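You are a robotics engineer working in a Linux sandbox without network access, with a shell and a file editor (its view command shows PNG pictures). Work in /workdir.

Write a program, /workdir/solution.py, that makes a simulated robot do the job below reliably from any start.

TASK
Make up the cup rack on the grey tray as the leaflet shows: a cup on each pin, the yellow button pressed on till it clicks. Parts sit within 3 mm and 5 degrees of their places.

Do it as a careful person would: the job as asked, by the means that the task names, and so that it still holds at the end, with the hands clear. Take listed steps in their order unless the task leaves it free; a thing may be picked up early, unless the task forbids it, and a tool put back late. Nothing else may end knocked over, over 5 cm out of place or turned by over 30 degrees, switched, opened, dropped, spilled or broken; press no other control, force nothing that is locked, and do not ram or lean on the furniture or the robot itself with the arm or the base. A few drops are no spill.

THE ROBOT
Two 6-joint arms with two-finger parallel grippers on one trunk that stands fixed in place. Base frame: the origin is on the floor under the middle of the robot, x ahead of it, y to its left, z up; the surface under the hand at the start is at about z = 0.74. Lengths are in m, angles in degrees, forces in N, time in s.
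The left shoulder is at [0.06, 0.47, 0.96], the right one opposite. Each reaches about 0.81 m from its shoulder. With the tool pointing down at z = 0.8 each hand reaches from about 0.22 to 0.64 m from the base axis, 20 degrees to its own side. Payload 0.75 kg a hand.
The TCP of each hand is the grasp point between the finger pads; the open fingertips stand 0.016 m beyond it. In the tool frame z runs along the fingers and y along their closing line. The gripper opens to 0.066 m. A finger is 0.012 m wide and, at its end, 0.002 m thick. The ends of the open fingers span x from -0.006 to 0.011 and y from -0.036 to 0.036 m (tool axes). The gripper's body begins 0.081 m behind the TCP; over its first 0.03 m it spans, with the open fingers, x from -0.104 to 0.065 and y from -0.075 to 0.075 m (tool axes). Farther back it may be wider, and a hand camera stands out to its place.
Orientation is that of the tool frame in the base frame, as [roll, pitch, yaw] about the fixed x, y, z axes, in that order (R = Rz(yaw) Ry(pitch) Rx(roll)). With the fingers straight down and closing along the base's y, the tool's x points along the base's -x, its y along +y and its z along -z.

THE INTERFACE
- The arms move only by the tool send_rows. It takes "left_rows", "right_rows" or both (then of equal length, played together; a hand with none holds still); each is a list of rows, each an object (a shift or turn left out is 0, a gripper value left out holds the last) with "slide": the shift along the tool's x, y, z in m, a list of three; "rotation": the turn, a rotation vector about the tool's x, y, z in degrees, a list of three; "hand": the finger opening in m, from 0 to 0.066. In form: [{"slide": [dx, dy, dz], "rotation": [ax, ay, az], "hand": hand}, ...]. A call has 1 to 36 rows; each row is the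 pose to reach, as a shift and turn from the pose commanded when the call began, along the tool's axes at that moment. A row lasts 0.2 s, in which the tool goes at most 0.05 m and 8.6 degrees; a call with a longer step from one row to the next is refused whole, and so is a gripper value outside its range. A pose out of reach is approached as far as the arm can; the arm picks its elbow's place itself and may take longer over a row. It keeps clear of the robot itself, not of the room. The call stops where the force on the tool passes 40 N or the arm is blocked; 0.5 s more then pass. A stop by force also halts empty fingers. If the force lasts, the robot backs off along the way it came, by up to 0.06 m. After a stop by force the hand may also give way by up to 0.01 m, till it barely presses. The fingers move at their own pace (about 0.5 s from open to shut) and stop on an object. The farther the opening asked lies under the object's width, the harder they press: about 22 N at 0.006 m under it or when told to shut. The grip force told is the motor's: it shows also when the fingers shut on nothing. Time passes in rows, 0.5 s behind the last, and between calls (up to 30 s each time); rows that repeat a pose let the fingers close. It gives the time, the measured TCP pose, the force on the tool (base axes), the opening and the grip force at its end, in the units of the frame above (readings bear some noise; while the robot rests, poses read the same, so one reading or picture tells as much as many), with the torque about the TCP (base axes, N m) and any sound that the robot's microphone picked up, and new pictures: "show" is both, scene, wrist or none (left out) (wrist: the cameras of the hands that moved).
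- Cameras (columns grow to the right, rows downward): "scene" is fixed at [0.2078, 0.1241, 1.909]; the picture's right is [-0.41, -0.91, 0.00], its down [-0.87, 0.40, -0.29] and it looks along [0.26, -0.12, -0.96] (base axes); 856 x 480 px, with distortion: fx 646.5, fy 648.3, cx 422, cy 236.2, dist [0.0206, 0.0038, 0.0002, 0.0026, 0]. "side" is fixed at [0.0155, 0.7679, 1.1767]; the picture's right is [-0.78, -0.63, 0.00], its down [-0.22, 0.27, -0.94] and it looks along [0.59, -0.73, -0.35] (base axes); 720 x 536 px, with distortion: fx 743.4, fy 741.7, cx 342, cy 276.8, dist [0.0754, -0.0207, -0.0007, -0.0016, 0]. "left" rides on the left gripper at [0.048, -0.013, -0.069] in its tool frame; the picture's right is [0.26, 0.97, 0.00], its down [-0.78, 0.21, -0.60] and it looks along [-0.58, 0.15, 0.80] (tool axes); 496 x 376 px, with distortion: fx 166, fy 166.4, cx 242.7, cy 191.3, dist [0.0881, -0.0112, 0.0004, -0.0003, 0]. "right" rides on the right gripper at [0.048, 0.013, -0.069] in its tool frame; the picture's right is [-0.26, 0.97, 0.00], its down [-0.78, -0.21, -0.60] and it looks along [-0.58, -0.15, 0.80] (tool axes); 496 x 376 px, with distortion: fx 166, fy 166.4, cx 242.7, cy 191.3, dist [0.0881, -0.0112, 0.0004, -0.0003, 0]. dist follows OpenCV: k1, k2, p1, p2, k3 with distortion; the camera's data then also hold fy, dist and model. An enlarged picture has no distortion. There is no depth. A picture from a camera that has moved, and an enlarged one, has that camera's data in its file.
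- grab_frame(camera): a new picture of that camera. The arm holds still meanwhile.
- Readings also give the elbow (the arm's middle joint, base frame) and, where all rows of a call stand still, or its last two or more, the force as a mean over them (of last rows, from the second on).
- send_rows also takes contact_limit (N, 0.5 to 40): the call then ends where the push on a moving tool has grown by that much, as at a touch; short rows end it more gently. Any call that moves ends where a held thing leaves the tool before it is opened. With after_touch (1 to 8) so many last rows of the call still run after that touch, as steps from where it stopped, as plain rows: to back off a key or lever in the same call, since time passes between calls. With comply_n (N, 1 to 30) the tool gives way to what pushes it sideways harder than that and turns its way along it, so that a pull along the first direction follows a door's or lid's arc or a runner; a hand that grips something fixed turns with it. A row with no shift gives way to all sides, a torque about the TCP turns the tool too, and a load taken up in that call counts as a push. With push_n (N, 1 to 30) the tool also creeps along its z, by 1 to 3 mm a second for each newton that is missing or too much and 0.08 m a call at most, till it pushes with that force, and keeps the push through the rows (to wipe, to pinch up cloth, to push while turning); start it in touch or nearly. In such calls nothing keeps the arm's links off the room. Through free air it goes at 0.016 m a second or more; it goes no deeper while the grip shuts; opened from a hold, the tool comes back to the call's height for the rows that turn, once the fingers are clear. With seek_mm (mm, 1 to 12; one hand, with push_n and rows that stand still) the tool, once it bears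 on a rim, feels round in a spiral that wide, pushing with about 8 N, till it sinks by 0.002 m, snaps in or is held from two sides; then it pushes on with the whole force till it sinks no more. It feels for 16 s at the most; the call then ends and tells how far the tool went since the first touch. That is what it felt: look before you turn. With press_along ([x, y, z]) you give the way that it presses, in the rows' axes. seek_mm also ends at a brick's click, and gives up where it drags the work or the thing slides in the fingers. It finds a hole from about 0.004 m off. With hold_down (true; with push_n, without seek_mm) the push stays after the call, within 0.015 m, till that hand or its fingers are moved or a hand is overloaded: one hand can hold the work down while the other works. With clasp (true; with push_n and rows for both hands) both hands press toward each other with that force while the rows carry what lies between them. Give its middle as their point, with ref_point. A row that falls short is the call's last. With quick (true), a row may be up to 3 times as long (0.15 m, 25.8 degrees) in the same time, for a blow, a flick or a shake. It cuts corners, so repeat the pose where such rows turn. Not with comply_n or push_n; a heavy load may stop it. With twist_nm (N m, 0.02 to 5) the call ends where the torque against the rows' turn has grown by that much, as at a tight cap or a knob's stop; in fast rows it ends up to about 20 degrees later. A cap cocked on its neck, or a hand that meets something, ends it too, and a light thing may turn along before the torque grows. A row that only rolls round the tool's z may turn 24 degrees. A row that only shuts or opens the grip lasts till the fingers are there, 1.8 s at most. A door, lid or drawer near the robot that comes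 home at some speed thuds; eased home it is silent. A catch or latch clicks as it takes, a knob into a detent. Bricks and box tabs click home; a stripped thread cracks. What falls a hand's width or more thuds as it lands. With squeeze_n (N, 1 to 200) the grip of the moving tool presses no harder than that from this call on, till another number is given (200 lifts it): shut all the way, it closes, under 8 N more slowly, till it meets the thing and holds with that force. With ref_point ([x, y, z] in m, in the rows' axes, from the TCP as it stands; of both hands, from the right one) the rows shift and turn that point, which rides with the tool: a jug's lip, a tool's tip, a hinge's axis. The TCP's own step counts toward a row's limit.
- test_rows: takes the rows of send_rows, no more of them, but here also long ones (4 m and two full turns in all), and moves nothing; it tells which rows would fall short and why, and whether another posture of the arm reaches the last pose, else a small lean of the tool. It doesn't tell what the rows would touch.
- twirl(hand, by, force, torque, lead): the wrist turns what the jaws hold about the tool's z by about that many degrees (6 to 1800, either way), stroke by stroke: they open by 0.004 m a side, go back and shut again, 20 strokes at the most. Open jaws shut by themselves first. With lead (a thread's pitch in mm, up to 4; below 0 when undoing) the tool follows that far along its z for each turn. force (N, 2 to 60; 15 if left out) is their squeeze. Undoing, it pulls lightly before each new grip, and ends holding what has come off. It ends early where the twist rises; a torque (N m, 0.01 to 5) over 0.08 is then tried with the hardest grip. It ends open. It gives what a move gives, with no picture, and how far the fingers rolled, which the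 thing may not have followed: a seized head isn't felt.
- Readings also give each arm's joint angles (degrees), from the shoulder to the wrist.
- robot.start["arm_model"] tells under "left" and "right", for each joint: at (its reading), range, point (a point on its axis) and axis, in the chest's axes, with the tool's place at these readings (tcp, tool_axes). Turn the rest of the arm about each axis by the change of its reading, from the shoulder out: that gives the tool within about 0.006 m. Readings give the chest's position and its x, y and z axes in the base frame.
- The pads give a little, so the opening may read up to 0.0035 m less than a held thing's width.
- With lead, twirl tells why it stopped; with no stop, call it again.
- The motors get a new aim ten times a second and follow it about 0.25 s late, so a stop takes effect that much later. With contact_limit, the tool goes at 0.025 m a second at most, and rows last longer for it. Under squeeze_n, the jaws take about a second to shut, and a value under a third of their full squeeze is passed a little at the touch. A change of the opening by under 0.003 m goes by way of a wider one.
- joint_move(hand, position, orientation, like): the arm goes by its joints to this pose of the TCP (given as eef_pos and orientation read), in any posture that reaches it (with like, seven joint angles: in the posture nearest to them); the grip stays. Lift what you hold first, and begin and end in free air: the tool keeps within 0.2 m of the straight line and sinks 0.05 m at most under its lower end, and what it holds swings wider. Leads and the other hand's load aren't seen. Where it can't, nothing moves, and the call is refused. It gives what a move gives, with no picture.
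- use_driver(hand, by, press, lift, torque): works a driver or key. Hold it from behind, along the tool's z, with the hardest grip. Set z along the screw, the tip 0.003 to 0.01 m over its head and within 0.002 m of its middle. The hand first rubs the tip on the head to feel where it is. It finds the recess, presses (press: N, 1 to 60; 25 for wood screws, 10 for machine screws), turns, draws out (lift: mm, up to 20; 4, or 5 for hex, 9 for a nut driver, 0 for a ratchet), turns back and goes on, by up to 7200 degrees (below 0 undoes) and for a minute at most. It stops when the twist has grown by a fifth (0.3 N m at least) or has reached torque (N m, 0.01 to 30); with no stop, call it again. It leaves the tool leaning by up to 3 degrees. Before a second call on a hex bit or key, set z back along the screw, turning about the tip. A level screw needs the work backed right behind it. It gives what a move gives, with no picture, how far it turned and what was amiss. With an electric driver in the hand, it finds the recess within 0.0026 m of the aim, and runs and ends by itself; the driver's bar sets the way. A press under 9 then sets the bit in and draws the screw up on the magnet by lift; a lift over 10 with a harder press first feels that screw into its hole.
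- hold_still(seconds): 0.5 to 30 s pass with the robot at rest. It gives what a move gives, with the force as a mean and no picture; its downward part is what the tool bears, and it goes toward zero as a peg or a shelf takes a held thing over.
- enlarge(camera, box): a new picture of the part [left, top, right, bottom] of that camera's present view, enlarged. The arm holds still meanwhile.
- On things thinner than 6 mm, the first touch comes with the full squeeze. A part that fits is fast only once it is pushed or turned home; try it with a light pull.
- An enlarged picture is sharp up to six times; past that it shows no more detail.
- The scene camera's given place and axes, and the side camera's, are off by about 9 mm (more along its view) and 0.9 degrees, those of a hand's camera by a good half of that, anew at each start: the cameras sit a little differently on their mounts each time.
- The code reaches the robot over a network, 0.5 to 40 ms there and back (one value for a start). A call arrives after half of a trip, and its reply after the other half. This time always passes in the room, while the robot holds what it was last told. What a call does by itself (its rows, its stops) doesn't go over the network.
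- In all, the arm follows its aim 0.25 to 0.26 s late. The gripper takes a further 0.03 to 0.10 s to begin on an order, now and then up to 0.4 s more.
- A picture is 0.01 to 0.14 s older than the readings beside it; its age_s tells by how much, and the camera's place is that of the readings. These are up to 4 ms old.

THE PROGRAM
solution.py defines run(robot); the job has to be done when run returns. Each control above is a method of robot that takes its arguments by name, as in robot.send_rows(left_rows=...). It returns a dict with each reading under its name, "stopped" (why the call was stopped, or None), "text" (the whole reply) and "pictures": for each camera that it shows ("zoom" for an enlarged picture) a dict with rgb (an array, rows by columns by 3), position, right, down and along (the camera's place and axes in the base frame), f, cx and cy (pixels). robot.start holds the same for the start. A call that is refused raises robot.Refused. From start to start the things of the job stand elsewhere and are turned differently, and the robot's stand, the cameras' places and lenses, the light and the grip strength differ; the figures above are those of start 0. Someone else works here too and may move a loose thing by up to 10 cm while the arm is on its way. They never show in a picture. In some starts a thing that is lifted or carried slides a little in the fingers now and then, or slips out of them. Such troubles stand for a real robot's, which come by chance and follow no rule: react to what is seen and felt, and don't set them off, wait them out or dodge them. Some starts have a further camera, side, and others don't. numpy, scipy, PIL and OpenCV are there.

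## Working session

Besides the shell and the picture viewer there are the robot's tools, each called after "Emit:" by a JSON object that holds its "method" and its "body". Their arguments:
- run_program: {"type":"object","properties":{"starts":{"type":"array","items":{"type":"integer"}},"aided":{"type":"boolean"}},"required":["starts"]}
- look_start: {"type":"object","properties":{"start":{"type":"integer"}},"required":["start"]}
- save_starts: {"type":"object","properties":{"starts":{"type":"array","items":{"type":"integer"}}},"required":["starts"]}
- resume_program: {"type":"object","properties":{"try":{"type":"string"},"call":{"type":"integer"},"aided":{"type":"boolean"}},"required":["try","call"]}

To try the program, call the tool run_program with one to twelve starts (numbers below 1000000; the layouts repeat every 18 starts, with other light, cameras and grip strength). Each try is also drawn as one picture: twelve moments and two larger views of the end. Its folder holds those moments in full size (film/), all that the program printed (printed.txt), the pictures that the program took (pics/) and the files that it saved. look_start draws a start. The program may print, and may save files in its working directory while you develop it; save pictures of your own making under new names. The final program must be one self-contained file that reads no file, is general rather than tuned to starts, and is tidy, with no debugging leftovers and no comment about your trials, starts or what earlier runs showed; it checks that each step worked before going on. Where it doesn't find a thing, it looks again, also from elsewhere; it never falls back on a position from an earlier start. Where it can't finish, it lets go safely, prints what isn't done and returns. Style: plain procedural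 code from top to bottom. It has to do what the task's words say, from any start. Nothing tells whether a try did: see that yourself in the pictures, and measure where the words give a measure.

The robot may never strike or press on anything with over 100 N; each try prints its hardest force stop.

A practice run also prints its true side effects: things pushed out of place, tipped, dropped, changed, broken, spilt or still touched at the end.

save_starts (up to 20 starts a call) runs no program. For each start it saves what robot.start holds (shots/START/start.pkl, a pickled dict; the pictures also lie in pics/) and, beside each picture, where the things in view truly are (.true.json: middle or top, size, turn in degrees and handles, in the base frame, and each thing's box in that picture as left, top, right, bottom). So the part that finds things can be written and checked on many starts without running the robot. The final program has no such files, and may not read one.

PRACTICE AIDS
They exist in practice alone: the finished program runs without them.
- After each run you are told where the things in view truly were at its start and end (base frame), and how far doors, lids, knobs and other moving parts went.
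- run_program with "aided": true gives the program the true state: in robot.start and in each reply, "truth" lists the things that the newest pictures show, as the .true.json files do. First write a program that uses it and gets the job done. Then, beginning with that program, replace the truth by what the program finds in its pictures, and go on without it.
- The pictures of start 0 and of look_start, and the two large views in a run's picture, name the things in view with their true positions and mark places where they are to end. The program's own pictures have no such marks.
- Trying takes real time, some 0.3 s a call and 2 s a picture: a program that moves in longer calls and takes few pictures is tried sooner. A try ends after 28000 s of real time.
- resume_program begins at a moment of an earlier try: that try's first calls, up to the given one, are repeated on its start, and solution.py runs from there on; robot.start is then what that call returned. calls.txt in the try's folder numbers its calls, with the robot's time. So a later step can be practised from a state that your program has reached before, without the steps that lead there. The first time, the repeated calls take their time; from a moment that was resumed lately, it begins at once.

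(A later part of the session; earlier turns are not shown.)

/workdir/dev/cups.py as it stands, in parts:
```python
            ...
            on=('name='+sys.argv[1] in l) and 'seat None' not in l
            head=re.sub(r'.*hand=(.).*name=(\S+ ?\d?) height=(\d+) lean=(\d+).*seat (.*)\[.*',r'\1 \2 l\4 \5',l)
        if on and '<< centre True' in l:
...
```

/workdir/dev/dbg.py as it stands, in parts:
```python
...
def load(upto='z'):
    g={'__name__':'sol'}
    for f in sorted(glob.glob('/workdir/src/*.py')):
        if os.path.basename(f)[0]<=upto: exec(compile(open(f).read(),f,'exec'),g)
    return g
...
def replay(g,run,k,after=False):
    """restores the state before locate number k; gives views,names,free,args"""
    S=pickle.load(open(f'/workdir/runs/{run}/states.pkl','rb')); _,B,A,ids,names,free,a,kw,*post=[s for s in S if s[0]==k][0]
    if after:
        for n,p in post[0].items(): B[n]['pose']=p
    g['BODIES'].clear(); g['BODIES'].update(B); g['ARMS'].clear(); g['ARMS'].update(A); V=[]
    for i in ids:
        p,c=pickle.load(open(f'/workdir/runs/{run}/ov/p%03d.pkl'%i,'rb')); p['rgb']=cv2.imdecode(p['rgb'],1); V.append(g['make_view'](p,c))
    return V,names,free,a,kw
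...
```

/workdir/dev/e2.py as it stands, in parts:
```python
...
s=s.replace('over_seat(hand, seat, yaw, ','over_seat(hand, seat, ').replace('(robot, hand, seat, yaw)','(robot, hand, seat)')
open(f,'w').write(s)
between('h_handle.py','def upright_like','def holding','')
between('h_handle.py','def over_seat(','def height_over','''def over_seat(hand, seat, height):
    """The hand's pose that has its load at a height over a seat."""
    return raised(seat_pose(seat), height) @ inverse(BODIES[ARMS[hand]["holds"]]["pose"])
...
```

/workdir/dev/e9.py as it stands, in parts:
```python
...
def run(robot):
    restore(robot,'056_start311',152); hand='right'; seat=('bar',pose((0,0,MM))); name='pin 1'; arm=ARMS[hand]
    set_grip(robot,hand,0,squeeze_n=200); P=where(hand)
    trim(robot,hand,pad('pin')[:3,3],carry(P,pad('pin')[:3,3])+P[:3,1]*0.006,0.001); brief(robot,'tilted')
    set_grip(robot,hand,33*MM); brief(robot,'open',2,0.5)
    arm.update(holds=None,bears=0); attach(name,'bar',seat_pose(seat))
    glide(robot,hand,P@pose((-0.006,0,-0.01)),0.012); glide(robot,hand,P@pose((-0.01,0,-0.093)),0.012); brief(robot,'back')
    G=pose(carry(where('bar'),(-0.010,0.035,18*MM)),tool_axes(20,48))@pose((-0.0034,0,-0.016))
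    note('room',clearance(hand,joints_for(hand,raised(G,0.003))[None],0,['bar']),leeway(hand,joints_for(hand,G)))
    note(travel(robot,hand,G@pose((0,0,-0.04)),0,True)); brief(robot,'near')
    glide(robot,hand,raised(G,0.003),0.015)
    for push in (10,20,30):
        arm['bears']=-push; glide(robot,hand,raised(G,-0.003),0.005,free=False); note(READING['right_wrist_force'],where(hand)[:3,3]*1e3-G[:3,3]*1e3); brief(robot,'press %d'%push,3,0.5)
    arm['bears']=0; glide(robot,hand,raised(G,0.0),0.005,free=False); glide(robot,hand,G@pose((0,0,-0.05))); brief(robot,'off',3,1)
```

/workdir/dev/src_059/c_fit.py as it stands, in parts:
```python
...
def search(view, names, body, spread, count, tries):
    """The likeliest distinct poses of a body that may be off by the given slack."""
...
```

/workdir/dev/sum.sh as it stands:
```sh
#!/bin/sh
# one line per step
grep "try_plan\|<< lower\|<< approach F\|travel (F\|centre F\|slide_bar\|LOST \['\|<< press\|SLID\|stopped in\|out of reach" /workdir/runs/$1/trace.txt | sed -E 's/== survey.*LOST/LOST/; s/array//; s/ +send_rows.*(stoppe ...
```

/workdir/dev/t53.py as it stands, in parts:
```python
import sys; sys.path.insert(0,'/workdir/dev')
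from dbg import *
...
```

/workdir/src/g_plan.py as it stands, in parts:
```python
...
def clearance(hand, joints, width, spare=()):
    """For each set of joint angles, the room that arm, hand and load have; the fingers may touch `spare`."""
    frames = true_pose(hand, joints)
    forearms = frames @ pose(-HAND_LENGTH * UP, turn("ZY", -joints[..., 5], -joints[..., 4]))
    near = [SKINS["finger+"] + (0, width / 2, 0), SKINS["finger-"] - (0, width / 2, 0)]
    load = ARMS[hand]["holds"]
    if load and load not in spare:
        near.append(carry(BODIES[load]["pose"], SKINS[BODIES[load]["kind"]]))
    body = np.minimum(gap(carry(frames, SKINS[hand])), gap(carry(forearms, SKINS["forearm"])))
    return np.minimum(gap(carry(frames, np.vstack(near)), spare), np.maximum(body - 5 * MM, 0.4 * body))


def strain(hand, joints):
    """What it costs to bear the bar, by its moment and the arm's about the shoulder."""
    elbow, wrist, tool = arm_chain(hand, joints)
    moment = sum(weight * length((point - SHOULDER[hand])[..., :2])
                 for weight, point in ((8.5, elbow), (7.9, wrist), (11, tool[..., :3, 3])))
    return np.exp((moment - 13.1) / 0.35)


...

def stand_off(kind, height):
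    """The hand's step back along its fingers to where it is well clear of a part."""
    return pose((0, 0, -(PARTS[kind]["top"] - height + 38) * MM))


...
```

```bash
cd /workdir; for r in runs/056_* runs/059_*; do echo -n "$(basename $r): "; grep ">> try_plan" $r/trace.txt | grep "name=cup" | sed -E 's/.*cost=([0-9.]+) hand=(.)[a-z]* name=cup ?([0-9]).*height=([0-9]+) lean=([-0-9]+) seat (pin|None).*/\2:\1,h\4,l\5,\6/' | tr '\n' ' '; echo; done; sh dev/sum.sh 059_start316 220 | sed -E 's/lower \(True, \(\[[^]]*\]\)\)/L/g' | cut -c1-200
```

```text
056_start305: l:0.1,h56,l20,pin l:0.7,h56,l20,pin l:0.8,h56,l20,pin l:1.1,h56,l20,pin l:3.0,h76,l33,pin 
056_start306: l:0.3,h56,l20,pin l:5.2,h56,l20,None r:0.1,h56,l20,pin l:0.7,h56,l12,pin l:2.6,h56,l33,pin l:1.6,h56,l20,pin 
056_start307: r:0.6,h56,l20,pin r:2.0,h76,l33,pin r:6.5,h76,l37,pin l:5.6,h56,l20,None r:0.6,h56,l20,pin l:3.9,h56,l37,pin l:1.4,h56,l33,pin 
056_start308: l:0.1,h56,l20,pin l:0.7,h56,l20,pin l:0.8,h56,l12,pin l:1.0,h56,l5,pin l:1.0,h56,l20,pin 
056_start309: r:2.2,h76,l27,pin l:5.6,h56,l20,None r:0.6,h56,l20,pin l:5.1,h76,l44,pin l:0.4,h56,l20,pin l:2.0,h76,l33,pin 
056_start311: 
056_start312: r:0.1,h56,l20,pin r:0.7,h56,l20,pin l:5.9,h56,l20,None r:0.8,h56,l20,pin l:0.7,h56,l27,pin l:5.6,h76,l41,pin 
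056_start315: l:0.2,h56,l20,pin r:4.2,h76,l37,pin l:0.7,h56,l20,pin l:4.1,h56,l37,pin l:1.3,h76,l27,pin 
056_start317: r:0.9,h56,l27,pin r:6.9,h76,l44,pin l:5.8,h76,l44,pin l:0.5,h56,l20,pin l:2.4,h76,l33,pin 
056_start320: l:0.2,h56,l20,pin l:0.9,h56,l12,pin l:0.9,h56,l20,pin l:1.3,h76,l20,pin l:2.0,h76,l33,pin 
059_start310: l:5.1,h56,l20,None r:0.1,h56,l20,pin l:6.9,h76,l47,pin l:0.1,h56,l20,pin l:2.0,h56,l33,pin l:1.2,h76,l20,pin 
059_start313: r:0.4,h56,l20,pin r:1.5,h56,l27,pin l:5.7,h56,l20,None r:0.6,h56,l20,pin l:5.0,h76,l44,pin l:0.3,h56,l20,pin l:2.3,h76,l33,pin 
059_start314: l:5.6,h76,l41,None l:0.2,h56,l20,pin r:0.1,h56,l20,pin l:0.8,h56,l12,pin l:2.9,h56,l33,pin l:1.8,h56,l20,pin 
059_start316: r:0.1,h56,l20,pin l:5.6,h56,l20,None r:0.6,h56,l20,pin l:5.0,h76,l44,pin r:6.9,h56,l-41,None r:6.9,h56,l-41,None r:6.9,h56,l-41,None r:7.9,h56,l-37,None r:7.9,h56,l-37,None r:8.0,h56,l-44,None 
059_start318: l:0.4,h56,l20,pin r:0.1,h56,l20,pin l:0.8,h56,l12,pin l:2.8,h56,l33,pin l:1.9,h56,l20,pin 
059_start319: l:5.2,h56,l20,None r:0.1,h56,l20,pin l:5.7,h56,l20,None r:0.6,h56,l20,pin r:10.1,h56,l-55,None r:12.2,h56,l115,None r:13.9,h56,l109,None r:7.0,h56,l51,None 
059_start321: r:0.1,h56,l20,pin l:5.7,h56,l20,None r:0.6,h56,l20,pin l:5.1,h76,l44,pin l:5.8,h76,l44,pin l:1.9,h56,l27,pin l:1.1,h56,l20,pin 
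059_start322: r:0.1,h56,l20,pin r:0.9,h56,l12,pin l:5.6,h56,l20,None r:0.6,h56,l20,pin l:3.4,h76,l37,pin l:1.3,h56,l27,pin 
059_start323: l:0.1,h56,l20,pin l:0.1,h56,l20,pin l:0.8,h56,l20,pin l:1.0,h76,l20,pin l:1.9,h76,l20,pin l:3.4,h76,l33,pin 
059_start324: l:5.3,h56,l20,None r:0.1,h56,l20,pin l:0.2,h56,l20,pin l:2.6,h56,l33,pin l:0.7,h56,l12,pin l:1.6,h56,l20,pin 
059_start329: l:0.1,h56,l20,pin l:5.2,h56,l20,None r:0.1,h56,l20,pin l:0.7,h56,l20,pin l:4.4,h56,l37,pin l:2.1,h76,l27,pin 
059_start330: r:0.1,h56,l20,pin r:0.6,h56,l20,pin l:0.9,h56,l27,pin l:5.9,h56,l20,None r:0.7,h56,l20,pin r:2.5,h76,l27,pin l:5.2,h76,l37,pin 

[6 c17 slide_bar 3.1 right bar h10 | slide_bar (True, ([-4.1, 16.1, 0. , 0. , -0. , 1.5])) | 
[10 c36 2.4 right bar h10 l20 seat tray [ 0. 0. 20.] | L | (True, 'bar') | 
[21 c69 2.4 right button h10 l20 seat tray [-46.2 105. 18. ] | L | press (True, ['snap']) | (True, 'button') | 
[32 c112 0.4 right pin 3 h88 l20 seat bar [ 0. -140. 1.] | L | (True, 'pin 3') | 
[47 c152 0.7 right pin 5 h88 l12 seat bar [ 0. -70. 1.] | L | (True, 'pin 5') | 
[62 c194 0.8 right pin 2 h88 l20 seat bar [0. 0. 1.] | L | (True, 'pin 2') | 
[77 c239 0.9 right pin 4 h88 l27 seat bar [ 0. 140. 1.] | L | (True, 'pin 4') | 
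[90 c278 0.5 right pin 1 h88 l20 seat bar [ 0. 70. 1.] | L | (True, 'pin 1') | 
[103 c320 0.1 right cup 4 h56 l20 seat pin 3 [ 0. 0. 58.] | L | (True, 'cup 4') | 
[116 c357 5.6 left cup 1 h56 l20 seat None [350. 40. 740.] | L | (True, 'cup 1') | 
[127 c390 0.6 right cup 1 h56 l20 seat pin 5 [ 0. 0. 58.] | L | (True, 'cup 1') | 
[140 c425 5.0 left cup 5 h76 l44 seat pin 2 [ 0. 0. 58.] | L | (True, 'cup 5') | LOST ['cup 1', 'pin 3', 'cup 4', 'pin 5', 'cup 5'] | 
[159 c488 0.1 right pin 2 h88 l20 seat bar [ 0. -140. 1.] | approach False | (False, 'pin 2') | LOST ['pin 4', 'pin 5'] | 
[197 c531 6.9 right cup 4 h56 l-41 seat None [350. 160. 740.] | approach False | (False, 'cup 4') | LOST ['pin 4', 'pin 5'] | 
[217 c574 6.9 right cup 5 h56 l-41 seat None [350. 160. 740.] | approach False | (False, 'cup 5') | LOST ['pin 4', 'pin 5'] | 
[237 c618 6.9 right cup 1 h56 l-41 seat None [350. 160. 740.] | approach False | (False, 'cup 1') | LOST ['pin 4', 'pin 5'] | 
[257 c661 7.9 right cup 4 h56 l-37 seat None [390. 120. 740.] | approach False | (False, 'cup 4') | LOST ['pin 4', 'pin 5'] | 
[277 c705 7.9 right cup 1 h56 l-37 seat None [390. 120. 740.] | approach False | (False, 'cup 1') | LOST ['pin 4', 'pin 5'] | 
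[297 c749 8.0 right cup 5 h56 l-44 seat None [310. 200. 740.] | approach False | (False, 'cup 5') | LOST ['pin 4', 'pin 5'] | 
```

```bash
cd /workdir; awk '/^\[14[0-9] |^\[15[0-3] /' runs/059_start316/trace.txt | cut -c1-230 | sed -n 28,100p
```

```text
[147 c442 1253s]   locate left 0.84 step [-0.  -0.  -0.  -0.1  0.  -0. ] sd [0.8 1.  0.8 0.2 0.1 0.2] tray:11/0.8 bar:9/0.6 block:75/0.9 cup 1:110/0.9 pin 2:91/0.9 cup 4:75/0.8
[147 c443 1255s]     send_rows l {'n': 2} t649 [481.9 -90.4 993.5] F [13.8, -19.7, 1.7] w39.6 32.5   
[147 c443 1255s]       err [-0.1  0.1 -1.1] dq [-0.2 -2.   6.  -0.2 -4.7  3.7] q [-53.  48.  39.   2.  49.   2.] way [ 1 -1  1 -1 -1  1]
[147 c443 1255s] << centre True
[147 c444 1257s]     send_rows l {'n': 5} t650 [482.3 -91.3 984.7] F [10.3, -15.2, 1.3] w39.6 32.4   
[147 c444 1257s]       err [ 0.4 -1.1  5.2] dq [ 0.3 -0.5 -7.3 -2.8  4.4  3.7] q [-53.  48.  41.   1.  47.   2.] way [ 1 -1  1 -1 -1 -1]
[147 c445 1260s]     send_rows l {'n': 7} t652 [482.1 -90.9 949.3] F [-3.3, 4.2, 1.0] w39.6 33.0   
[147 c445 1260s]       err [ 0.8 -0.2  3.8] dq [ 0.4 -4.2  2.9 -0.6 -3.1  2.3] q [-53.  48.  47.   2.  40.   2.] way [ 1  1  1  1 -1 -1]
[148 c447 1264s]   locate cup 5 0.81 step [-0.1  0.1 -0.1  0.1  0.1  0.1] sd [0.1 0.1 0.2 0.2 0.2 1.5] cup 5:213/0.8
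[149 c447 1265s]   locate left 0.63 step [ 0.5  0.4  1.4  0.1 -0.1 -0.1] sd [0.7 1.  0.7 0.2 0.1 0.2] tray:64/0.8 bar:50/0.3 block:116/0.8 pin 1:46/0.7 cup 1:150/0.7 pin 2:17/0.7 pin 3:38/0.4 cup 4:54/0.6 pin 5:21/0.5
[149 c448 1269s]     send_rows l {'n': 5} t655 [481.9 -90.7 913.6] F [-1.5, 5.2, 0.7] w39.6 32.9   
[149 c448 1269s]       err [1.8 0.3 1.6] dq [ 2.  -0.5 -1.4 -2.9 -0.   1.2] q [-53.  49.  51.   2.  35.   1.] way [-1  1  1  1 -1 -1]
[149 c449 1272s]       trim 1.8 -> 0.2 in 1 z 0.4
[150 c451 1274s]   locate cup 5 0.82 step [ 0.  -0.   0.  -0.   0.   0.1] sd [0.1 0.1 0.1 0.1 0.1 1.5] cup 5:301/0.8
[151 c451 1276s]   locate left 0.75 step [-0.  -0.2 -0.3 -0.1  0.1 -0. ] sd [0.6 0.9 0.6 0.2 0.1 0.2] tray:158/0.9 bar:112/0.6 block:132/0.7 pin 1:135/0.7 cup 1:93/0.8 pin 2:17/0.8 pin 3:49/0.6 cup 4:47/0.8 pin 5:70/0.6
[151 c451 1276s] << off_seat cup 5 5.7 [-0.9  0.4  5.6  0.1  0.2]
[151 c451 1276s] << lower (True, array([-0.9,  0.4,  5.6,  0.1,  0.2]))
[151 c452 1280s]     send_rows l {'squeeze_n': 200, 'n': 2} t658 [479.4 -92.  911.9] F [0.9, -0.3, 1.9] w55.6 0.0   
[151 c453 1289s]     send_rows l {'n': 8} t660 [458.9 -65.6 949.1] F [8.7, -12.1, -0.7] w55.6 0.0   
[151 c453 1289s]       err [ 0.8 -0.9  1.1] dq [-0.8  1.8 -5.   5.4  2.4 -7.5] q [-54.  39.  63.   3.  33.  -0.] way [-1 -1  1  1 -1 -1]
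[152 c455 1294s]   locate left 0.49 step [-0.  -1.  -1.  -0.3  0.  -0.1] sd [0.5 0.8 0.6 0.1 0.1 0.1] tray:156/0.8 bar:168/0.6 block:148/0.7 pin 1:226/0.1 cup 1:155/0.6 pin 2:20/0.6 pin 3:47/0.7 cup 4:60/0.4 pin 5:70/0.6 cup 5:294
[153 c455 1301s]   locate left 0.59 step [ 0.5 -2.1 -1.7 -0.5 -0.1 -0.1] sd [0.6 0.9 0.7 0.2 0.1 0.2] tray:157/0.8 bar:166/0.7 block:152/0.7 pin 1:227/0.1 cup 1:148/0.6 pin 2:38/0.6 pin 3:45/0.7 cup 4:60/0.5 pin 5:70/0.6 cup 5:292
[153 c455 1301s] << try_plan (True, 'cup 5')
[153 c456 1352s]     send_rows l {'n': 36} t674 [ 282.4  673.3 1117.6] F [4.4, 3.6, 3.6] w55.6 0.1   
[153 c457 1364s]     send_rows l {'n': 14} t677 [ 131.5  766.8 1073.6] F [0.4, -6.4, -4.1] w55.6 0.0   
[153 c457 1364s]       err [ 0.9 -1.9  3. ] dq [-1.4 -6.5  0.8 -1.5  0.3  4.3] q [ 76. -17. 106.   1.  80.   6.] way [ 1  1 -1 -1 -1  1]
[153 c457 1364s] << travel (True, 'left')
```

```bash
cd /workdir; cat > dev/t54.py <<'E'
import re,glob,sys,numpy as np
np.set_printoptions(precision=1,suppress=True,linewidth=200)
rows=[]
for f in sorted(glob.glob('/workdir/runs/05[369]_*/trace.txt')):
    plan=None; last=None; off=None
    for l in open(f):
        if '>> try_plan' in l: plan=l
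        m=re.search(r'<< off_seat (.*) ([0-9.]+) \[(.*)\]',l)
        if m: off=np.array(m[3].split(),float)
        m=re.search(r'send_rows (.) (\{.*?\}) t\d+ \[(.*?)\] F \[(.*?)\] w([0-9.]+)',l)
        if m:
            p=np.array(m[3].split(),float)
            if 'squeeze_n\': 200' in m[2] and plan and 'name=cup' in plan and 'seat pin' in plan and last is not None:
                rows.append((int(re.search(r'lean=(-?\d+)',plan)[1]),f.split('/')[3],m[1],off,p))
            last=p
import collections
for r in sorted(rows,key=lambda r:r[0])[-30:]: print(*r)
E
python3 dev/t54.py
```

```text
33 056_start306 l [-0.6  0.1  3.5  0.3  0.1] [482.3 -59.7 900.5]
33 056_start307 l [ 0.4  0.2  4.  -0.2 -0.3] [483.8   3.8 886.7]
33 056_start309 l [-0.9  0.1  5.9  0.3  0.4] [486.2 -16.7 902.7]
33 056_start317 l [0.1 0.9 3.9 0.3 0. ] [487.5 -15.  910.8]
33 056_start320 l [-0.2 -0.6  0.1 -0.8  0.1] [486.2 -24.1 895.9]
33 059_start310 l [-0.4  0.   0.3  0.3  0.2] [483.3 -40.2 886.2]
33 059_start313 l [ 0.1  0.2  2.1  0.1 -0.1] [490.3 -12.7 910.1]
33 059_start314 l [ 0.2 -0.8  5.  -0.2 -0.2] [487.2 -52.9 894.8]
33 059_start318 l [ 0.2 -0.2  6.4 -0.1 -0.2] [487.1 -57.9 901.1]
33 059_start323 l [0.6 0.7 4.5 0.3 0.3] [537.3  24.3 904.4]
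33 059_start324 l [ 0.4  0.5  2.   0.3 -0. ] [481.7 -59.7 894.9]
37 053_start232 l [-0.   0.3  6.1  0.1 -0.3] [481.7 -64.5 914.3]
37 056_start307 r [-0.5 -0.8  3.7 -0.4  0.2] [ 482.6 -217.8  905.1]
37 056_start307 l [ 0.8 -0.3  8.5 -0.2 -0.2] [484.8 -65.8 891.4]
37 056_start315 r [0.  0.8 3.3 0.1 0.1] [ 483.4 -132.8  908.2]
37 056_start315 l [0.4 0.2 3.4 0.4 0.2] [483.1 -58.5 880.9]
37 059_start322 l [-0.1 -0.3  1.6 -0.2  0.1] [485.2 -65.9 913.2]
37 059_start329 l [ 0.3  0.2  5.9  0.1 -0.4] [487.9 -52.8 884.3]
37 059_start330 l [ 0.2 -0.1  0.3 -0.4 -0.4] [539.  -12.3 903.1]
41 053_start229 l [ 0.7  0.4  8.1 -0.  -0.2] [484.7 -82.7 916.1]
41 056_start312 l [ 0.2  0.3  0.8 -0.  -0.2] [540.8 -14.6 904.4]
44 053_start231 l [ 0.5 -0.7  1.7  0.2 -0.2] [486.  -81.6 897.2]
44 053_start241 l [-0.4  0.9  5.1  0.1 -0. ] [491.9 -77.5 909.2]
44 056_start309 l [-0.4 -0.4  4.6 -0.1 -0.1] [486.  -85.7 902.7]
44 056_start317 r [-0.4  0.   4.2  0.   0.6] [ 487.7 -147.3  913.8]
44 056_start317 l [-0.7  0.6  3.8  0.3  0.1] [485.9 -82.5 910.6]
44 059_start313 l [-0.  -0.6  3.7 -0.6 -0.1] [489.7 -77.9 907.2]
44 059_start316 l [-0.9  0.4  5.6  0.1  0.2] [479.4 -92.  911.9]
44 059_start321 l [ 0.4  0.3  2.6 -0.4 -0.3] [485.4 -81.7 904.3]
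47 059_start310 l [ 0.4  0.2  1.2 -0.  -0.3] [ 482.1 -108.1  907.4]
```

```bash
cd /workdir; cat dev/dbg.py | head -40; cat > dev/t54.py <<'E'
import sys; sys.path.insert(0,'/workdir/dev')
from dbg import *
import re
g=load()
np.set_printoptions(precision=1,suppress=True,linewidth=200)
rows=[]
for f in sorted(glob.glob('/workdir/runs/05[69]_*/trace.txt')+glob.glob('/workdir/runs/053_*/trace.txt')):
    plan=None; last=None; off=None; S=None; kind=''
    for l in open(f):
        if '>> try_plan' in l: plan=l
        if ' trim ' in l: kind=l.split('trim')[1].strip()
        m=re.search(r'<< off_seat (.*) ([0-9.]+) \[(.*)\]',l)
        if m: off=np.array(m[3].split(),float)
        m=re.search(r'^\[(\d+) .*send_rows (.) (\{.*?\}) t\d+ \[(.*?)\] F \[(.*?)\] w([0-9.]+)',l)
        if m:
            p=np.array(m[4].split(),float)
            if 'squeeze_n\': 200' in m[3] and plan and 'name=cup' in plan and 'seat pin' in plan:
                S=S or {s[0]:s for s in pickle.load(open(f.replace('trace.txt','states.pkl'),'rb'))}
                hand={'l':'left','r':'right'}[m[2]]; q=S[int(m[1])][2][hand]['joints']; before=g['arm_chain'](hand,q)[2][:3,3]*1e3
                rows.append((round(np.linalg.norm((p-before)[:2]),1),int(re.search(r'lean=(-?\d+)',plan)[1]),f.split('/')[3],m[2],off[:3],p-before,q.round(0),kind))
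            kind='glide'
for r in sorted(rows,key=lambda r:r[0])[-25:]: print(*r)
a=np.array([r[:2] for r in rows])
for lo,hi in ((0,21),(21,34),(34,60)): s=a[(a[:,1]>=lo)&(a[:,1]<hi),0]; print(lo,hi,len(s),np.percentile(s,[50,80,95,100]))
E
python3 dev/t54.py
```

```text
import numpy as np, cv2, glob, pickle, sys, os
np.set_printoptions(precision=2,suppress=True,linewidth=200)
def load(upto='z'):
    g={'__name__':'sol'}
    for f in sorted(glob.glob('/workdir/src/*.py')):
        if os.path.basename(f)[0]<=upto: exec(compile(open(f).read(),f,'exec'),g)
    return g
def overlay(g,view,names,s=2,reach=1.5,gain=1.5):
    im=np.clip(view['image'][:,:,::-1]*gain,0,255).astype('u1'); im=cv2.resize(im,None,fx=s,fy=s,interpolation=cv2.INTER_CUBIC)
    for n in names:
        rows=g['samples'](view,n)
        if not len(rows): continue
        _,px,nr,sg=g['in_image'](view,g['inverse'](g['where'](view['camera']))@g['where'](n),rows)
        off,cl=g['find_edges'](view,px,nr,sg,reach)
        for p,o,c in zip(px,off,cl):
            col=(0,255,0) if c>.2 and abs(o)<1 else (0,200,255) if c>.2 else (0,0,255)
            x,y=np.round((p+.5)*s-.5).astype(int); im[max(y,0):y+(2 if s>1 else 1),max(x,0):x+(2 if s>1 else 1)]=col
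    return im
def replay(g,run,k,after=False):
    """restores the state before locate number k; gives views,names,free,args"""
    S=pickle.load(open(f'/workdir/runs/{run}/states.pkl','rb')); _,B,A,ids,names,free,a,kw,*post=[s for s in S if s[0]==k][0]
    if after:
        for n,p in post[0].items(): B[n]['pose']=p
    g['BODIES'].clear(); g['BODIES'].update(B); g['ARMS'].clear(); g['ARMS'].update(A); V=[]
    for i in ids:
        p,c=pickle.load(open(f'/workdir/runs/{run}/ov/p%03d.pkl'%i,'rb')); p['rgb']=cv2.imdecode(p['rgb'],1); V.append(g['make_view'](p,c))
    return V,names,free,a,kw
def six(g,T): s=g['untwist'](T); return np.r_[s[:3]*1e3,np.degrees(s[3:])]
1.3 12 059_start324 l [0.  0.7 5. ] [-1.   0.8 -4.5] [-41.  40.  62.  -6.  64.  26.] glide
1.3 27 059_start330 r [ 0.5 -0.1  2.2] [-1.1  0.7 -0.2] [ 32.  40.  63.  23.  56. -48.] 1.4 -> 0.8 in 4 z -3.2
1.4 20 053_start232 r [-0.5 -0.6  6.5] [ 1.1 -0.8  0. ] [ 23.  17. 104.   2.  41.   7.] glide
1.4 20 053_start241 r [0.4 1.  5.2] [ 1.4  0.1 -0.4] [ 30.  28.  85.  19.  53. -60.] glide
1.4 20 059_start321 l [-0.7 -0.1  4.1] [-1.4  0.2 -0.6] [-44.  41.  63.  -1.  58.  -4.] 1.6 -> 0.5 in 1 z -0.8
1.4 12 059_start322 r [ 0.5 -0.2  4.7] [-1.3 -0.5 -1.5] [ 27.  28.  83.  13.  62. -43.] glide
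1.5 20 053_start229 r [-0.3 -0.3  6.9] [-1.5  0.1 -0.7] [ 30.  29.  85.  19.  53. -62.] glide
1.5 5 056_start308 l [-0.1  0.5  1. ] [ 1.1 -1.  -0.1] [-39.  39.  66.   2.  70.  29.] 2.4 -> 0.4 in 3 z -3.9
1.5 20 059_start329 l [0.8 0.1 2.7] [-1.2  0.9 -0.3] [-37.  28.  85.   2.  49.   4.] 0.9 -> 0.2 in 3 z 37.6
1.6 27 059_start313 r [-0.2  0.7  5.7] [ 1.  -1.3 -0.2] [ 30.  16. 107.  -1.  29.   4.] glide
1.6 44 059_start321 l [0.4 0.3 2.6] [-0.6 -1.5  0.6] [-52.  49.  54.  -1.  33.  -4.] 2.3 -> 0.6 in 4 z -1.9
1.7 12 056_start308 l [-0.6  0.4  6.6] [-0.2 -1.7 -0.9] [-30.  27.  84.  -5.  59.  48.] glide
1.7 20 056_start308 l [-0.1 -0.8  2.5] [1.7 0.2 0.1] [-40.  42.  62. -12.  62.  50.] 1.4 -> 0.7 in 4 z -2.6
1.7 27 056_start315 l [-0.5  0.3  3.2] [-1.5  0.9 -1. ] [-45.  44.  55.  -8.  59.  24.] 1.3 -> 0.1 in 1 z -1.9
1.7 47 059_start310 l [0.4 0.2 1.2] [ 1.5  0.8 -0.3] [-54.  52.  49.  -1.  32.   2.] 1.1 -> 0.3 in 2 z 36.4
1.8 20 053_start227 r [ 0.2 -0.6  7.1] [-1.2 -1.4 -0.5] [ 32.  31.  81.  12.  57. -56.] glide
1.9 33 053_start231 l [ 0.7 -0.5  6.9] [-1.5  1.2 -2.7] [-46.  43.  60. -13.  46.  17.] glide
1.9 33 056_start320 l [-0.2 -0.6  0.1] [-0.2  1.9 -0.8] [-47.  48.  51.  -9.  53.  21.] 1.0 -> 0.4 in 2 z 35.2
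2.0 27 053_start241 l [ 0.1 -0.4  4.7] [ 1.1 -1.7  0.8] [-46.  47.  54.  -9.  53.  12.] glide
2.2 20 056_start306 l [-0.1 -0.1  0.4] [ 0.2 -2.2  0.8] [-46.  46.  54.  -6.  58.  15.] 1.1 -> 0.4 in 5 z 35.3
2.4 12 056_start320 l [-0.6 -0.4  4.4] [-2.4  0.2 -4. ] [-31.  32.  76.  -7.  66.  46.] glide
2.5 27 053_start232 l [ 0.8 -0.   3.9] [-2.2  1.2 -2.6] [-47.  42.  62.  -4.  47.   1.] glide
2.6 20 059_start313 l [-0.1 -0.3  3.8] [-2.   1.6 -2.8] [-43.  40.  65.  -4.  55.   0.] 1.0 -> 0.4 in 1 z -1.1
3.4 44 053_start231 l [ 0.5 -0.7  1.7] [ 0.7  3.3 -2. ] [-52.  51.  49.  -2.  38.  -3.] glide
68.2 20 059_start319 r [ 1.6 -0.8  0.3] [ 25.8 -63.1 171.1] [60. 40. 74. -1. 45. -2.] glide
0 21 80 [ 0.6  1.3  1.8 68.2]
21 34 29 [0.9 1.4 2.  2.5]
34 60 19 [0.9 1.2 1.9 3.4]
```

```bash
cd /workdir; cat > dev/t55.py <<'E'
import sys; sys.path.insert(0,'/workdir/dev')
from dbg import *
import re
g=load()
np.set_printoptions(precision=1,suppress=True,linewidth=200)
rows=[]
for f in sorted(glob.glob('/workdir/runs/05[69]_*/trace.txt')):
    plan=None; S=None
    for l in open(f):
        if '>> try_plan' in l: plan=l
        m=re.search(r'^\[(\d+) .*send_rows (.) (\{.*?\}) t\d+ \[(.*?)\] F \[(.*?)\] w([0-9.]+)',l)
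        if m and 'squeeze_n\': 200' in m[3] and plan and re.search('seat (pin|bar)',plan):
            S=S or {s[0]:s for s in pickle.load(open(f.replace('trace.txt','states.pkl'),'rb'))}
            s=S[int(m[1])]; g['BODIES'].clear(); g['BODIES'].update(s[1]); g['ARMS'].clear(); g['ARMS'].update(s[2])
            hand={'l':'left','r':'right'}[m[2]]; arm=g['ARMS'][hand]; name=arm['holds']
            if not name: continue
            kind=g['BODIES'][name]['kind']; h=int(re.search(r'height=(\d+)',plan)[1]); arm['holds']=None
            T=g['true_pose'](hand,arm['joints']); way=T@g['twist'](np.outer(np.linspace(0,1,7),g['untwist'](g['stand_off'](kind,h))))
            spare=[name,g['BODIES'][name]['parent']]+[re.search(r'seat (pin \d|bar)',plan)[1]]
            room=g['clearance'](hand,g['joints_for'](hand,way),float(m[6])/1e3,spare)*1e3
            rows.append((round(room.min(),1),name,h,int(re.search(r'lean=(-?\d+)',plan)[1]),f.split('/')[3],m[2],room))
for r in sorted(rows,key=lambda r:r[0])[:30]: print(*r)
print([r for r in rows if '316' in r[4] and r[3]==44])
E
python3 dev/t55.py
```

```text
1.5 pin 1 88 20 056_start311 r [ 3.3  1.5  5.1  7.6 10.8 17.5 20.4]
1.6 pin 4 88 20 056_start307 r [ 2.2  1.6  2.8  6.8  9.8 13.9 17.1]
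7.2 pin 2 88 20 056_start312 r [ 8.   7.2  8.8 12.7 15.8 19.8 23. ]
8.0 pin 1 88 20 056_start317 r [ 8.8  8.   9.7 13.6 16.8 20.5 23.8]
8.1 cup 2 76 37 059_start330 l [ 8.1  9.1 12.1 11.9 13.9 13.8 20.3]
9.9 cup 3 56 20 059_start318 l [ 9.9 10.1 13.5 16.2 16.3 18.7 28. ]
10.3 pin 1 88 20 059_start324 r [11.4 10.3 12.5 15.6 18.4 23.6 26.6]
10.4 cup 1 56 20 059_start314 l [10.4 10.6 14.1 16.9 17.  19.5 28.6]
10.8 cup 2 76 33 059_start323 l [10.8 11.5 16.7 15.  18.1 18.4 25.4]
11.8 cup 4 56 20 056_start306 l [11.8 13.3 13.2 17.7 17.5 19.5 26.6]
11.9 pin 1 88 27 059_start310 r [11.9 11.9 14.  17.8 21.  25.2 28.6]
12.0 cup 3 56 37 056_start315 l [12.  14.5 17.4 18.2 21.6 22.4 24.6]
12.0 cup 4 56 37 059_start329 l [12.  16.7 18.9 19.3 22.7 23.5 25.7]
12.3 pin 1 88 20 056_start306 r [12.8 12.3 14.8 17.7 21.  26.2 29. ]
12.6 cup 1 76 33 056_start305 l [12.6 13.1 14.3 17.1 17.8 18.5 22.4]
12.8 cup 2 56 33 059_start314 l [12.8 15.1 16.3 19.5 23.  24.3 27.7]
12.8 cup 5 56 20 059_start324 l [12.8 13.  16.4 18.3 18.4 20.8 30.4]
12.9 pin 1 88 20 056_start309 r [12.9 13.3 15.9 19.2 22.1 27.6 30.5]
13.3 cup 5 76 20 059_start323 l [13.3 15.  19.4 18.8 21.6 22.5 30.3]
13.4 cup 2 76 33 056_start320 l [13.4 13.4 14.  17.1 16.5 18.4 20.6]
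13.5 cup 2 76 41 056_start312 l [13.5 14.1 14.3 16.3 16.3 18.4 18.3]
14.0 cup 5 76 33 056_start309 l [14.  16.  18.  17.6 19.6 19.9 26.2]
14.3 cup 2 76 44 059_start321 l [14.3 15.3 17.  19.1 22.4 23.3 24.9]
14.4 pin 4 88 20 059_start321 r [14.4 14.8 17.5 20.6 23.9 29.  32. ]
14.7 pin 1 88 20 056_start315 r [14.7 15.8 18.7 22.6 26.2 32.5 35.9]
14.8 pin 4 88 20 059_start318 r [14.8 15.2 18.  21.1 24.5 28.8 31.9]
14.8 pin 1 88 33 059_start321 r [14.8 19.3 24.8 30.  35.7 40.6 45. ]
15.0 cup 4 56 20 056_start305 l [15.  15.6 16.1 19.9 20.  22.1 30.1]
15.0 pin 2 88 20 059_start321 r [15.  15.1 17.6 20.8 24.1 27.7 30.3]
15.4 pin 1 88 20 056_start307 r [15.4 15.8 18.5 21.6 24.9 29.7 32.7]
[(np.float32(17.7), 'cup 5', 76, 44, '059_start316', 'l', array([17.7, 18.6, 19.9, 21.6, 25.5, 25.7, 28.1], dtype=float32))]
```

```bash
cd /workdir; cat dev/pv.py; awk '/^\[15[0-4] /' runs/059_start316/trace.txt | grep -c locate; python3 - <<'E'
import pickle
S=pickle.load(open('/workdir/runs/059_start316/states.pkl','rb'))
for s in S:
    if 146<=s[0]<=154: print(s[0],s[3])
E
```

```text
# usage: pv.py run id [id...] -> raw pictures (ov/pNNN) ; id may be Lk for those of locate k
import pickle,sys,cv2,numpy as np
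run=sys.argv[1]; S=None; ids=[]
for a in sys.argv[2:]:
    if a[0]=='L':
        S=S or pickle.load(open(f'/workdir/runs/{run}/states.pkl','rb')); k,*off=a[1:].split('+'); v=[s for s in S if s[0]==int(k)][0][3]
        ids+=[v[0]+int(off[0])] if off else v
    else: ids.append(int(a))
I=[]
for i in ids:
    p,c=pickle.load(open(f'/workdir/runs/{run}/ov/p%03d.pkl'%i,'rb')); im=cv2.imdecode(p['rgb'],1)[:,:,::-1].copy(); s=min(800/im.shape[1],520/im.shape[0]); im=cv2.resize(im,None,fx=s,fy=s,interpolation=cv2.INTER_CUBIC)
    im=np.clip(im*(160/max(np.percentile(im,85),30)),0,255).astype('u1')
    im=cv2.copyMakeBorder(im,0,520-len(im),0,800-im.shape[1],0); cv2.putText(im,str(i),(5,25),0,.9,(0,0,255),2); I.append(im)
I+=[I[0]*0]*(len(I)%2); cv2.imwrite('/workdir/dev/a.png',np.vstack([np.hstack(I[k:k+2]) for k in range(0,len(I),2)])); print(ids)
4
146 [196, 197]
147 [196, 197]
148 [198, 199]
149 [198, 199]
150 [200, 201]
151 [200, 201]
152 [202, 203]
153 [202, 203]
154 [204]
```

```bash
cd /workdir; python3 dev/pv.py 059_start316 198 199 200 201 202 203
```

```text
[198, 199, 200, 201, 202, 203]
```

View /workdir/dev/a.png

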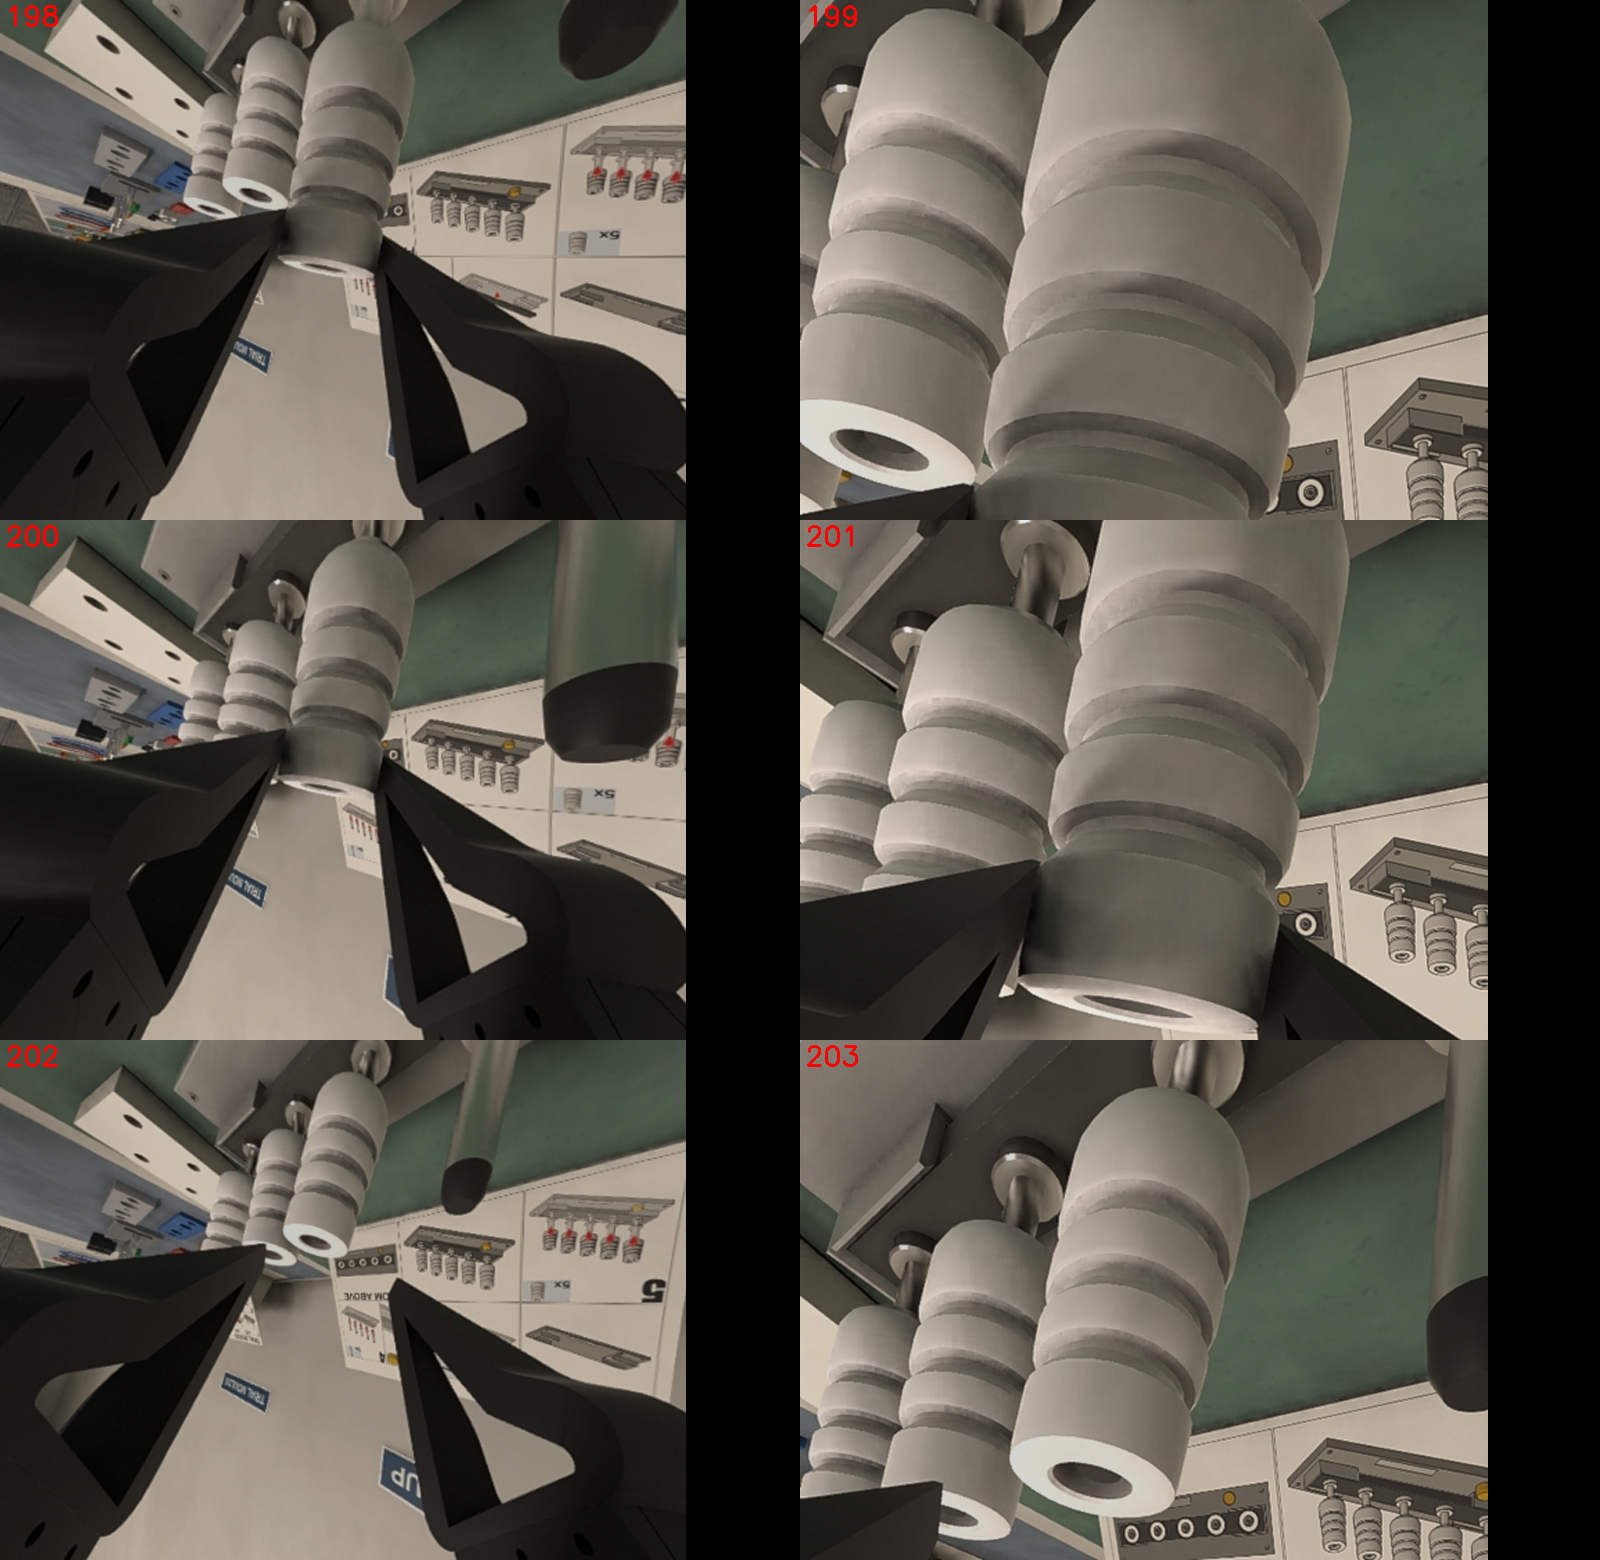

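```bash
cd /workdir; cat > dev/t56.py <<'E'
import re,glob,sys,numpy as np
np.set_printoptions(precision=1,suppress=True,linewidth=200)
rows=[]
for f in sorted(p for r in sys.argv[1:] for p in glob.glob('/workdir/runs/%s_*/trace.txt'%r)):
    plan=None; E=None
    for l in open(f):
        if '>> try_plan' in l: plan=l
        if not(plan and 'name=cup' in plan and 'seat pin' in plan): continue
        if '<< centre True' in l: E=[]; L=[]
        if E is None: continue
        m=re.search(r' err \[(.*?)\]',l)
        if m: E.append(np.linalg.norm(np.array(m[1].split(),float)[:2]))
        m=re.search(r'locate (left|right) .* step \[(.*?)\]',l)
        if m: L.append(np.linalg.norm(np.array(m[2].split(),float)[:3]))
        if '<< lower' in l:
            rows.append((int(re.search(r'lean=(-?\d+)',plan)[1]),max(E),len(L),f.split('/')[3],np.array(E),np.array(L))); E=None
a=np.array([r[:3] for r in rows])
for lo,hi in ((0,13),(13,21),(21,34),(34,40),(40,60)): s=a[(a[:,0]>=lo)&(a[:,0]<hi)]; print(lo,hi,len(s),np.percentile(s[:,1],[25,50,80,95,100]),s[:,2].mean())
for r in sorted(rows,key=lambda r:r[1])[-12:]: print(*r)
E
python3 dev/t56.py 053 056 059
```

```text
0 13 9 [1.1 1.7 2.5 2.6 2.6] 2.0
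13 21 70 [1.3 1.7 2.2 3.4 6.2] 2.1857142857142855
21 34 30 [1.5 2.  2.4 4.5 6. ] 2.2666666666666666
34 40 8 [1.4 1.8 2.8 3.4 3.4] 2.25
40 60 12 [1.7 2.6 3.9 5.4 6.6] 2.4166666666666665
37 3.4409301068170506 3 059_start322 [2.6 3.4 1.5] [0.8 0.6 0.3]
33 3.5693136595149495 2 056_start306 [0.4 3.6 0.9] [1.1 0.2]
44 3.7802116342871597 5 056_start317 [0.9 2.  3.8 0.7] [0.7 1.1 0.4 0.1 0.2]
20 3.8288379438153295 4 056_start306 [2.2 3.8 1.4] [0.4 0.5 0.2 0.1]
47 3.9824615503479754 3 059_start310 [3.9 4.  1.7] [0.4 0.8 0.2]
20 4.004996878900157 2 059_start310 [1.9 4.  2.2] [0.8 0.3]
33 4.272001872658765 3 059_start318 [0.8 1.3 4.3 2.2] [0.8 0.2 0. ]
44 4.43846820423443 2 053_start241 [4.4 1.7 2.1] [2.  0.1]
33 4.6097722286464435 2 056_start307 [4.6 3.2 0.6] [0.8 0.4]
27 6.041522986797286 0 059_start330 [6.  4.1] []
20 6.23698645180507 3 056_start312 [1.3 1.4 6.2 1.7 2.3] [0.1 0.3 0.1]
47 6.621933252457322 0 059_start310 [6.6 4.5] []
```

```bash
cd /workdir; for r in runs/040_* runs/046_* runs/053_* runs/056_* runs/059_*; do echo -n "$(basename $r): "; grep "SLID\|>> try_plan" $r/trace.txt | awk '/try_plan/{n++; next} {printf "#%d %s; ", n, $0}' | sed -E 's/\[[0-9]+ c[0-9]+ [0-9]+s\] << SLID //g; s/  +/ /g; s/(True|False) \[ ?[-0-9.]+ +[-0-9.]+ +([-0-9.]+) +[^]]*\]/\1 \2/g; s/True //g' | cut -c1-220; echo; done | grep -v '^$'
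```

```text
040_start209: #1 bar -2.7; #6 pin 4 3.; #6 pin 4 7.7; 
040_start210: #1 bar -6.1; #3 button False -0.; #5 pin 5 -26.; #8 pin 2 -2.7; #8 pin 2 2.7; #12 cup 4 -32.; 
040_start211: 
040_start212: #6 pin 5 4.2; #13 cup 4 -15.; 
040_start213: 
040_start214: #3 pin 3 1.5; #4 pin 5 -11.2; #6 pin 4 3.; #8 cup 2 -6.5; 
040_start215: 
040_start216: 
040_start217: #1 bar -4.5; #3 pin 3 -35.; #6 pin 4 -12.6; #12 cup 3 -2.6; 
040_start218: #6 pin 1 2.6; 
046_start219: #2 button 0.6; 
046_start220: #4 pin 5 2.5; #7 pin 1 4.1; 
046_start221: #2 button 0.; 
046_start222: 
046_start223: #6 pin 2 -4.; #7 pin 1 3.2; #8 cup 1 -6.7; #11 cup 3 -15.9; #14 cup 3 -6.1; #16 cup 1 0.4; #16 cup 1 4.5; #17 cup 4 1.8; #17 cup 4 29.8; #19 pin 5 0.7; #26 pin 2 -3.8; #27 pin 5 8.6; #27 pin 5 9.2; #27 pin 5 -13.8; #27 p
046_start224: #7 pin 2 4.7; #9 pin 1 -13.; #12 cup 4 -3.6; 
046_start225: #7 pin 2 3.1; #7 pin 2 3.7; 
046_start226: 
046_start230: #14 cup 4 -6.6; 
046_start234: 
053_start227: #7 pin 4 -4.1; #7 pin 4 2.7; 
053_start228: #3 button 0.8; #3 button False 0.; #3 button False 0.; #10 pin 1 3.3; 
053_start229: #7 pin 1 3.; #8 cup 1 -4.6; 
053_start231: #12 cup 4 -3.6; 
053_start232: 
053_start233: #1 bar -1.1; #1 bar False 0.; #1 bar False 0.; #1 bar False 0.; #2 bar -2.5; #2 bar False 0.; #2 bar False 0.; #2 bar False 0.; #3 bar -1.6; #3 bar False 0.; #3 bar False 0.; #3 bar False 0.; #4 bar 0.5; 
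053_start240: #11 pin 4 20.8; #11 pin 4 8.2; #11 pin 4 False 0.; #11 pin 4 False 0.; #11 pin 4 False 0.; #11 pin 4 False 0.; #11 pin 4 False 0.; #11 pin 4 False 0.; #11 pin 4 False 0.; #11 pin 4 False 0.; #11 pin 4 False 0.; #11 pin 4
053_start241: #6 pin 2 -3.8; 
056_start305: 
056_start306: #4 pin 3 -18.5; #4 pin 3 -2.5; #9 pin 1 5.2; #9 pin 1 -3.; #10 cup 1 -5.1; 
056_start307: #1 bar -5.4; #6 pin 4 3.4; 
056_start308: #5 pin 5 4.9; #7 pin 4 2.8; #11 cup 3 2.7; 
056_start309: #5 pin 2 2.6; 
056_start311: #5 pin 4 3.2; 
056_start312: 
056_start315: 
056_start317: #1 bar -2.8; #4 pin 5 -14.4; #5 pin 2 2.8; #9 cup 5 2.6; 
056_start320: #4 pin 3 3.9; #7 pin 5 -3.8; #9 pin 2 6.6; #10 pin 1 -3.9; #12 cup 3 -9.3; 
059_start310: #13 cup 1 -3.4; 
059_start313: #2 button 0.4; 
059_start314: 
059_start316: 
059_start318: #1 bar -5.; #3 button False 0.; #8 pin 4 2.8; #11 cup 1 -5.9; #13 cup 4 -3.4; 
059_start319: #6 pin 4 3.2; #7 pin 1 -36.3; #11 cup 4 -15.5; 
059_start321: #3 pin 5 -2.8; #7 pin 1 4.1; 
059_start322: #3 pin 3 2.6; 
059_start323: #3 button -0.1; #3 button 0.5; #8 pin 4 4.2; #9 pin 1 3.4; 
059_start324: 
059_start329: 
059_start330: #7 pin 1 3.4; 
```

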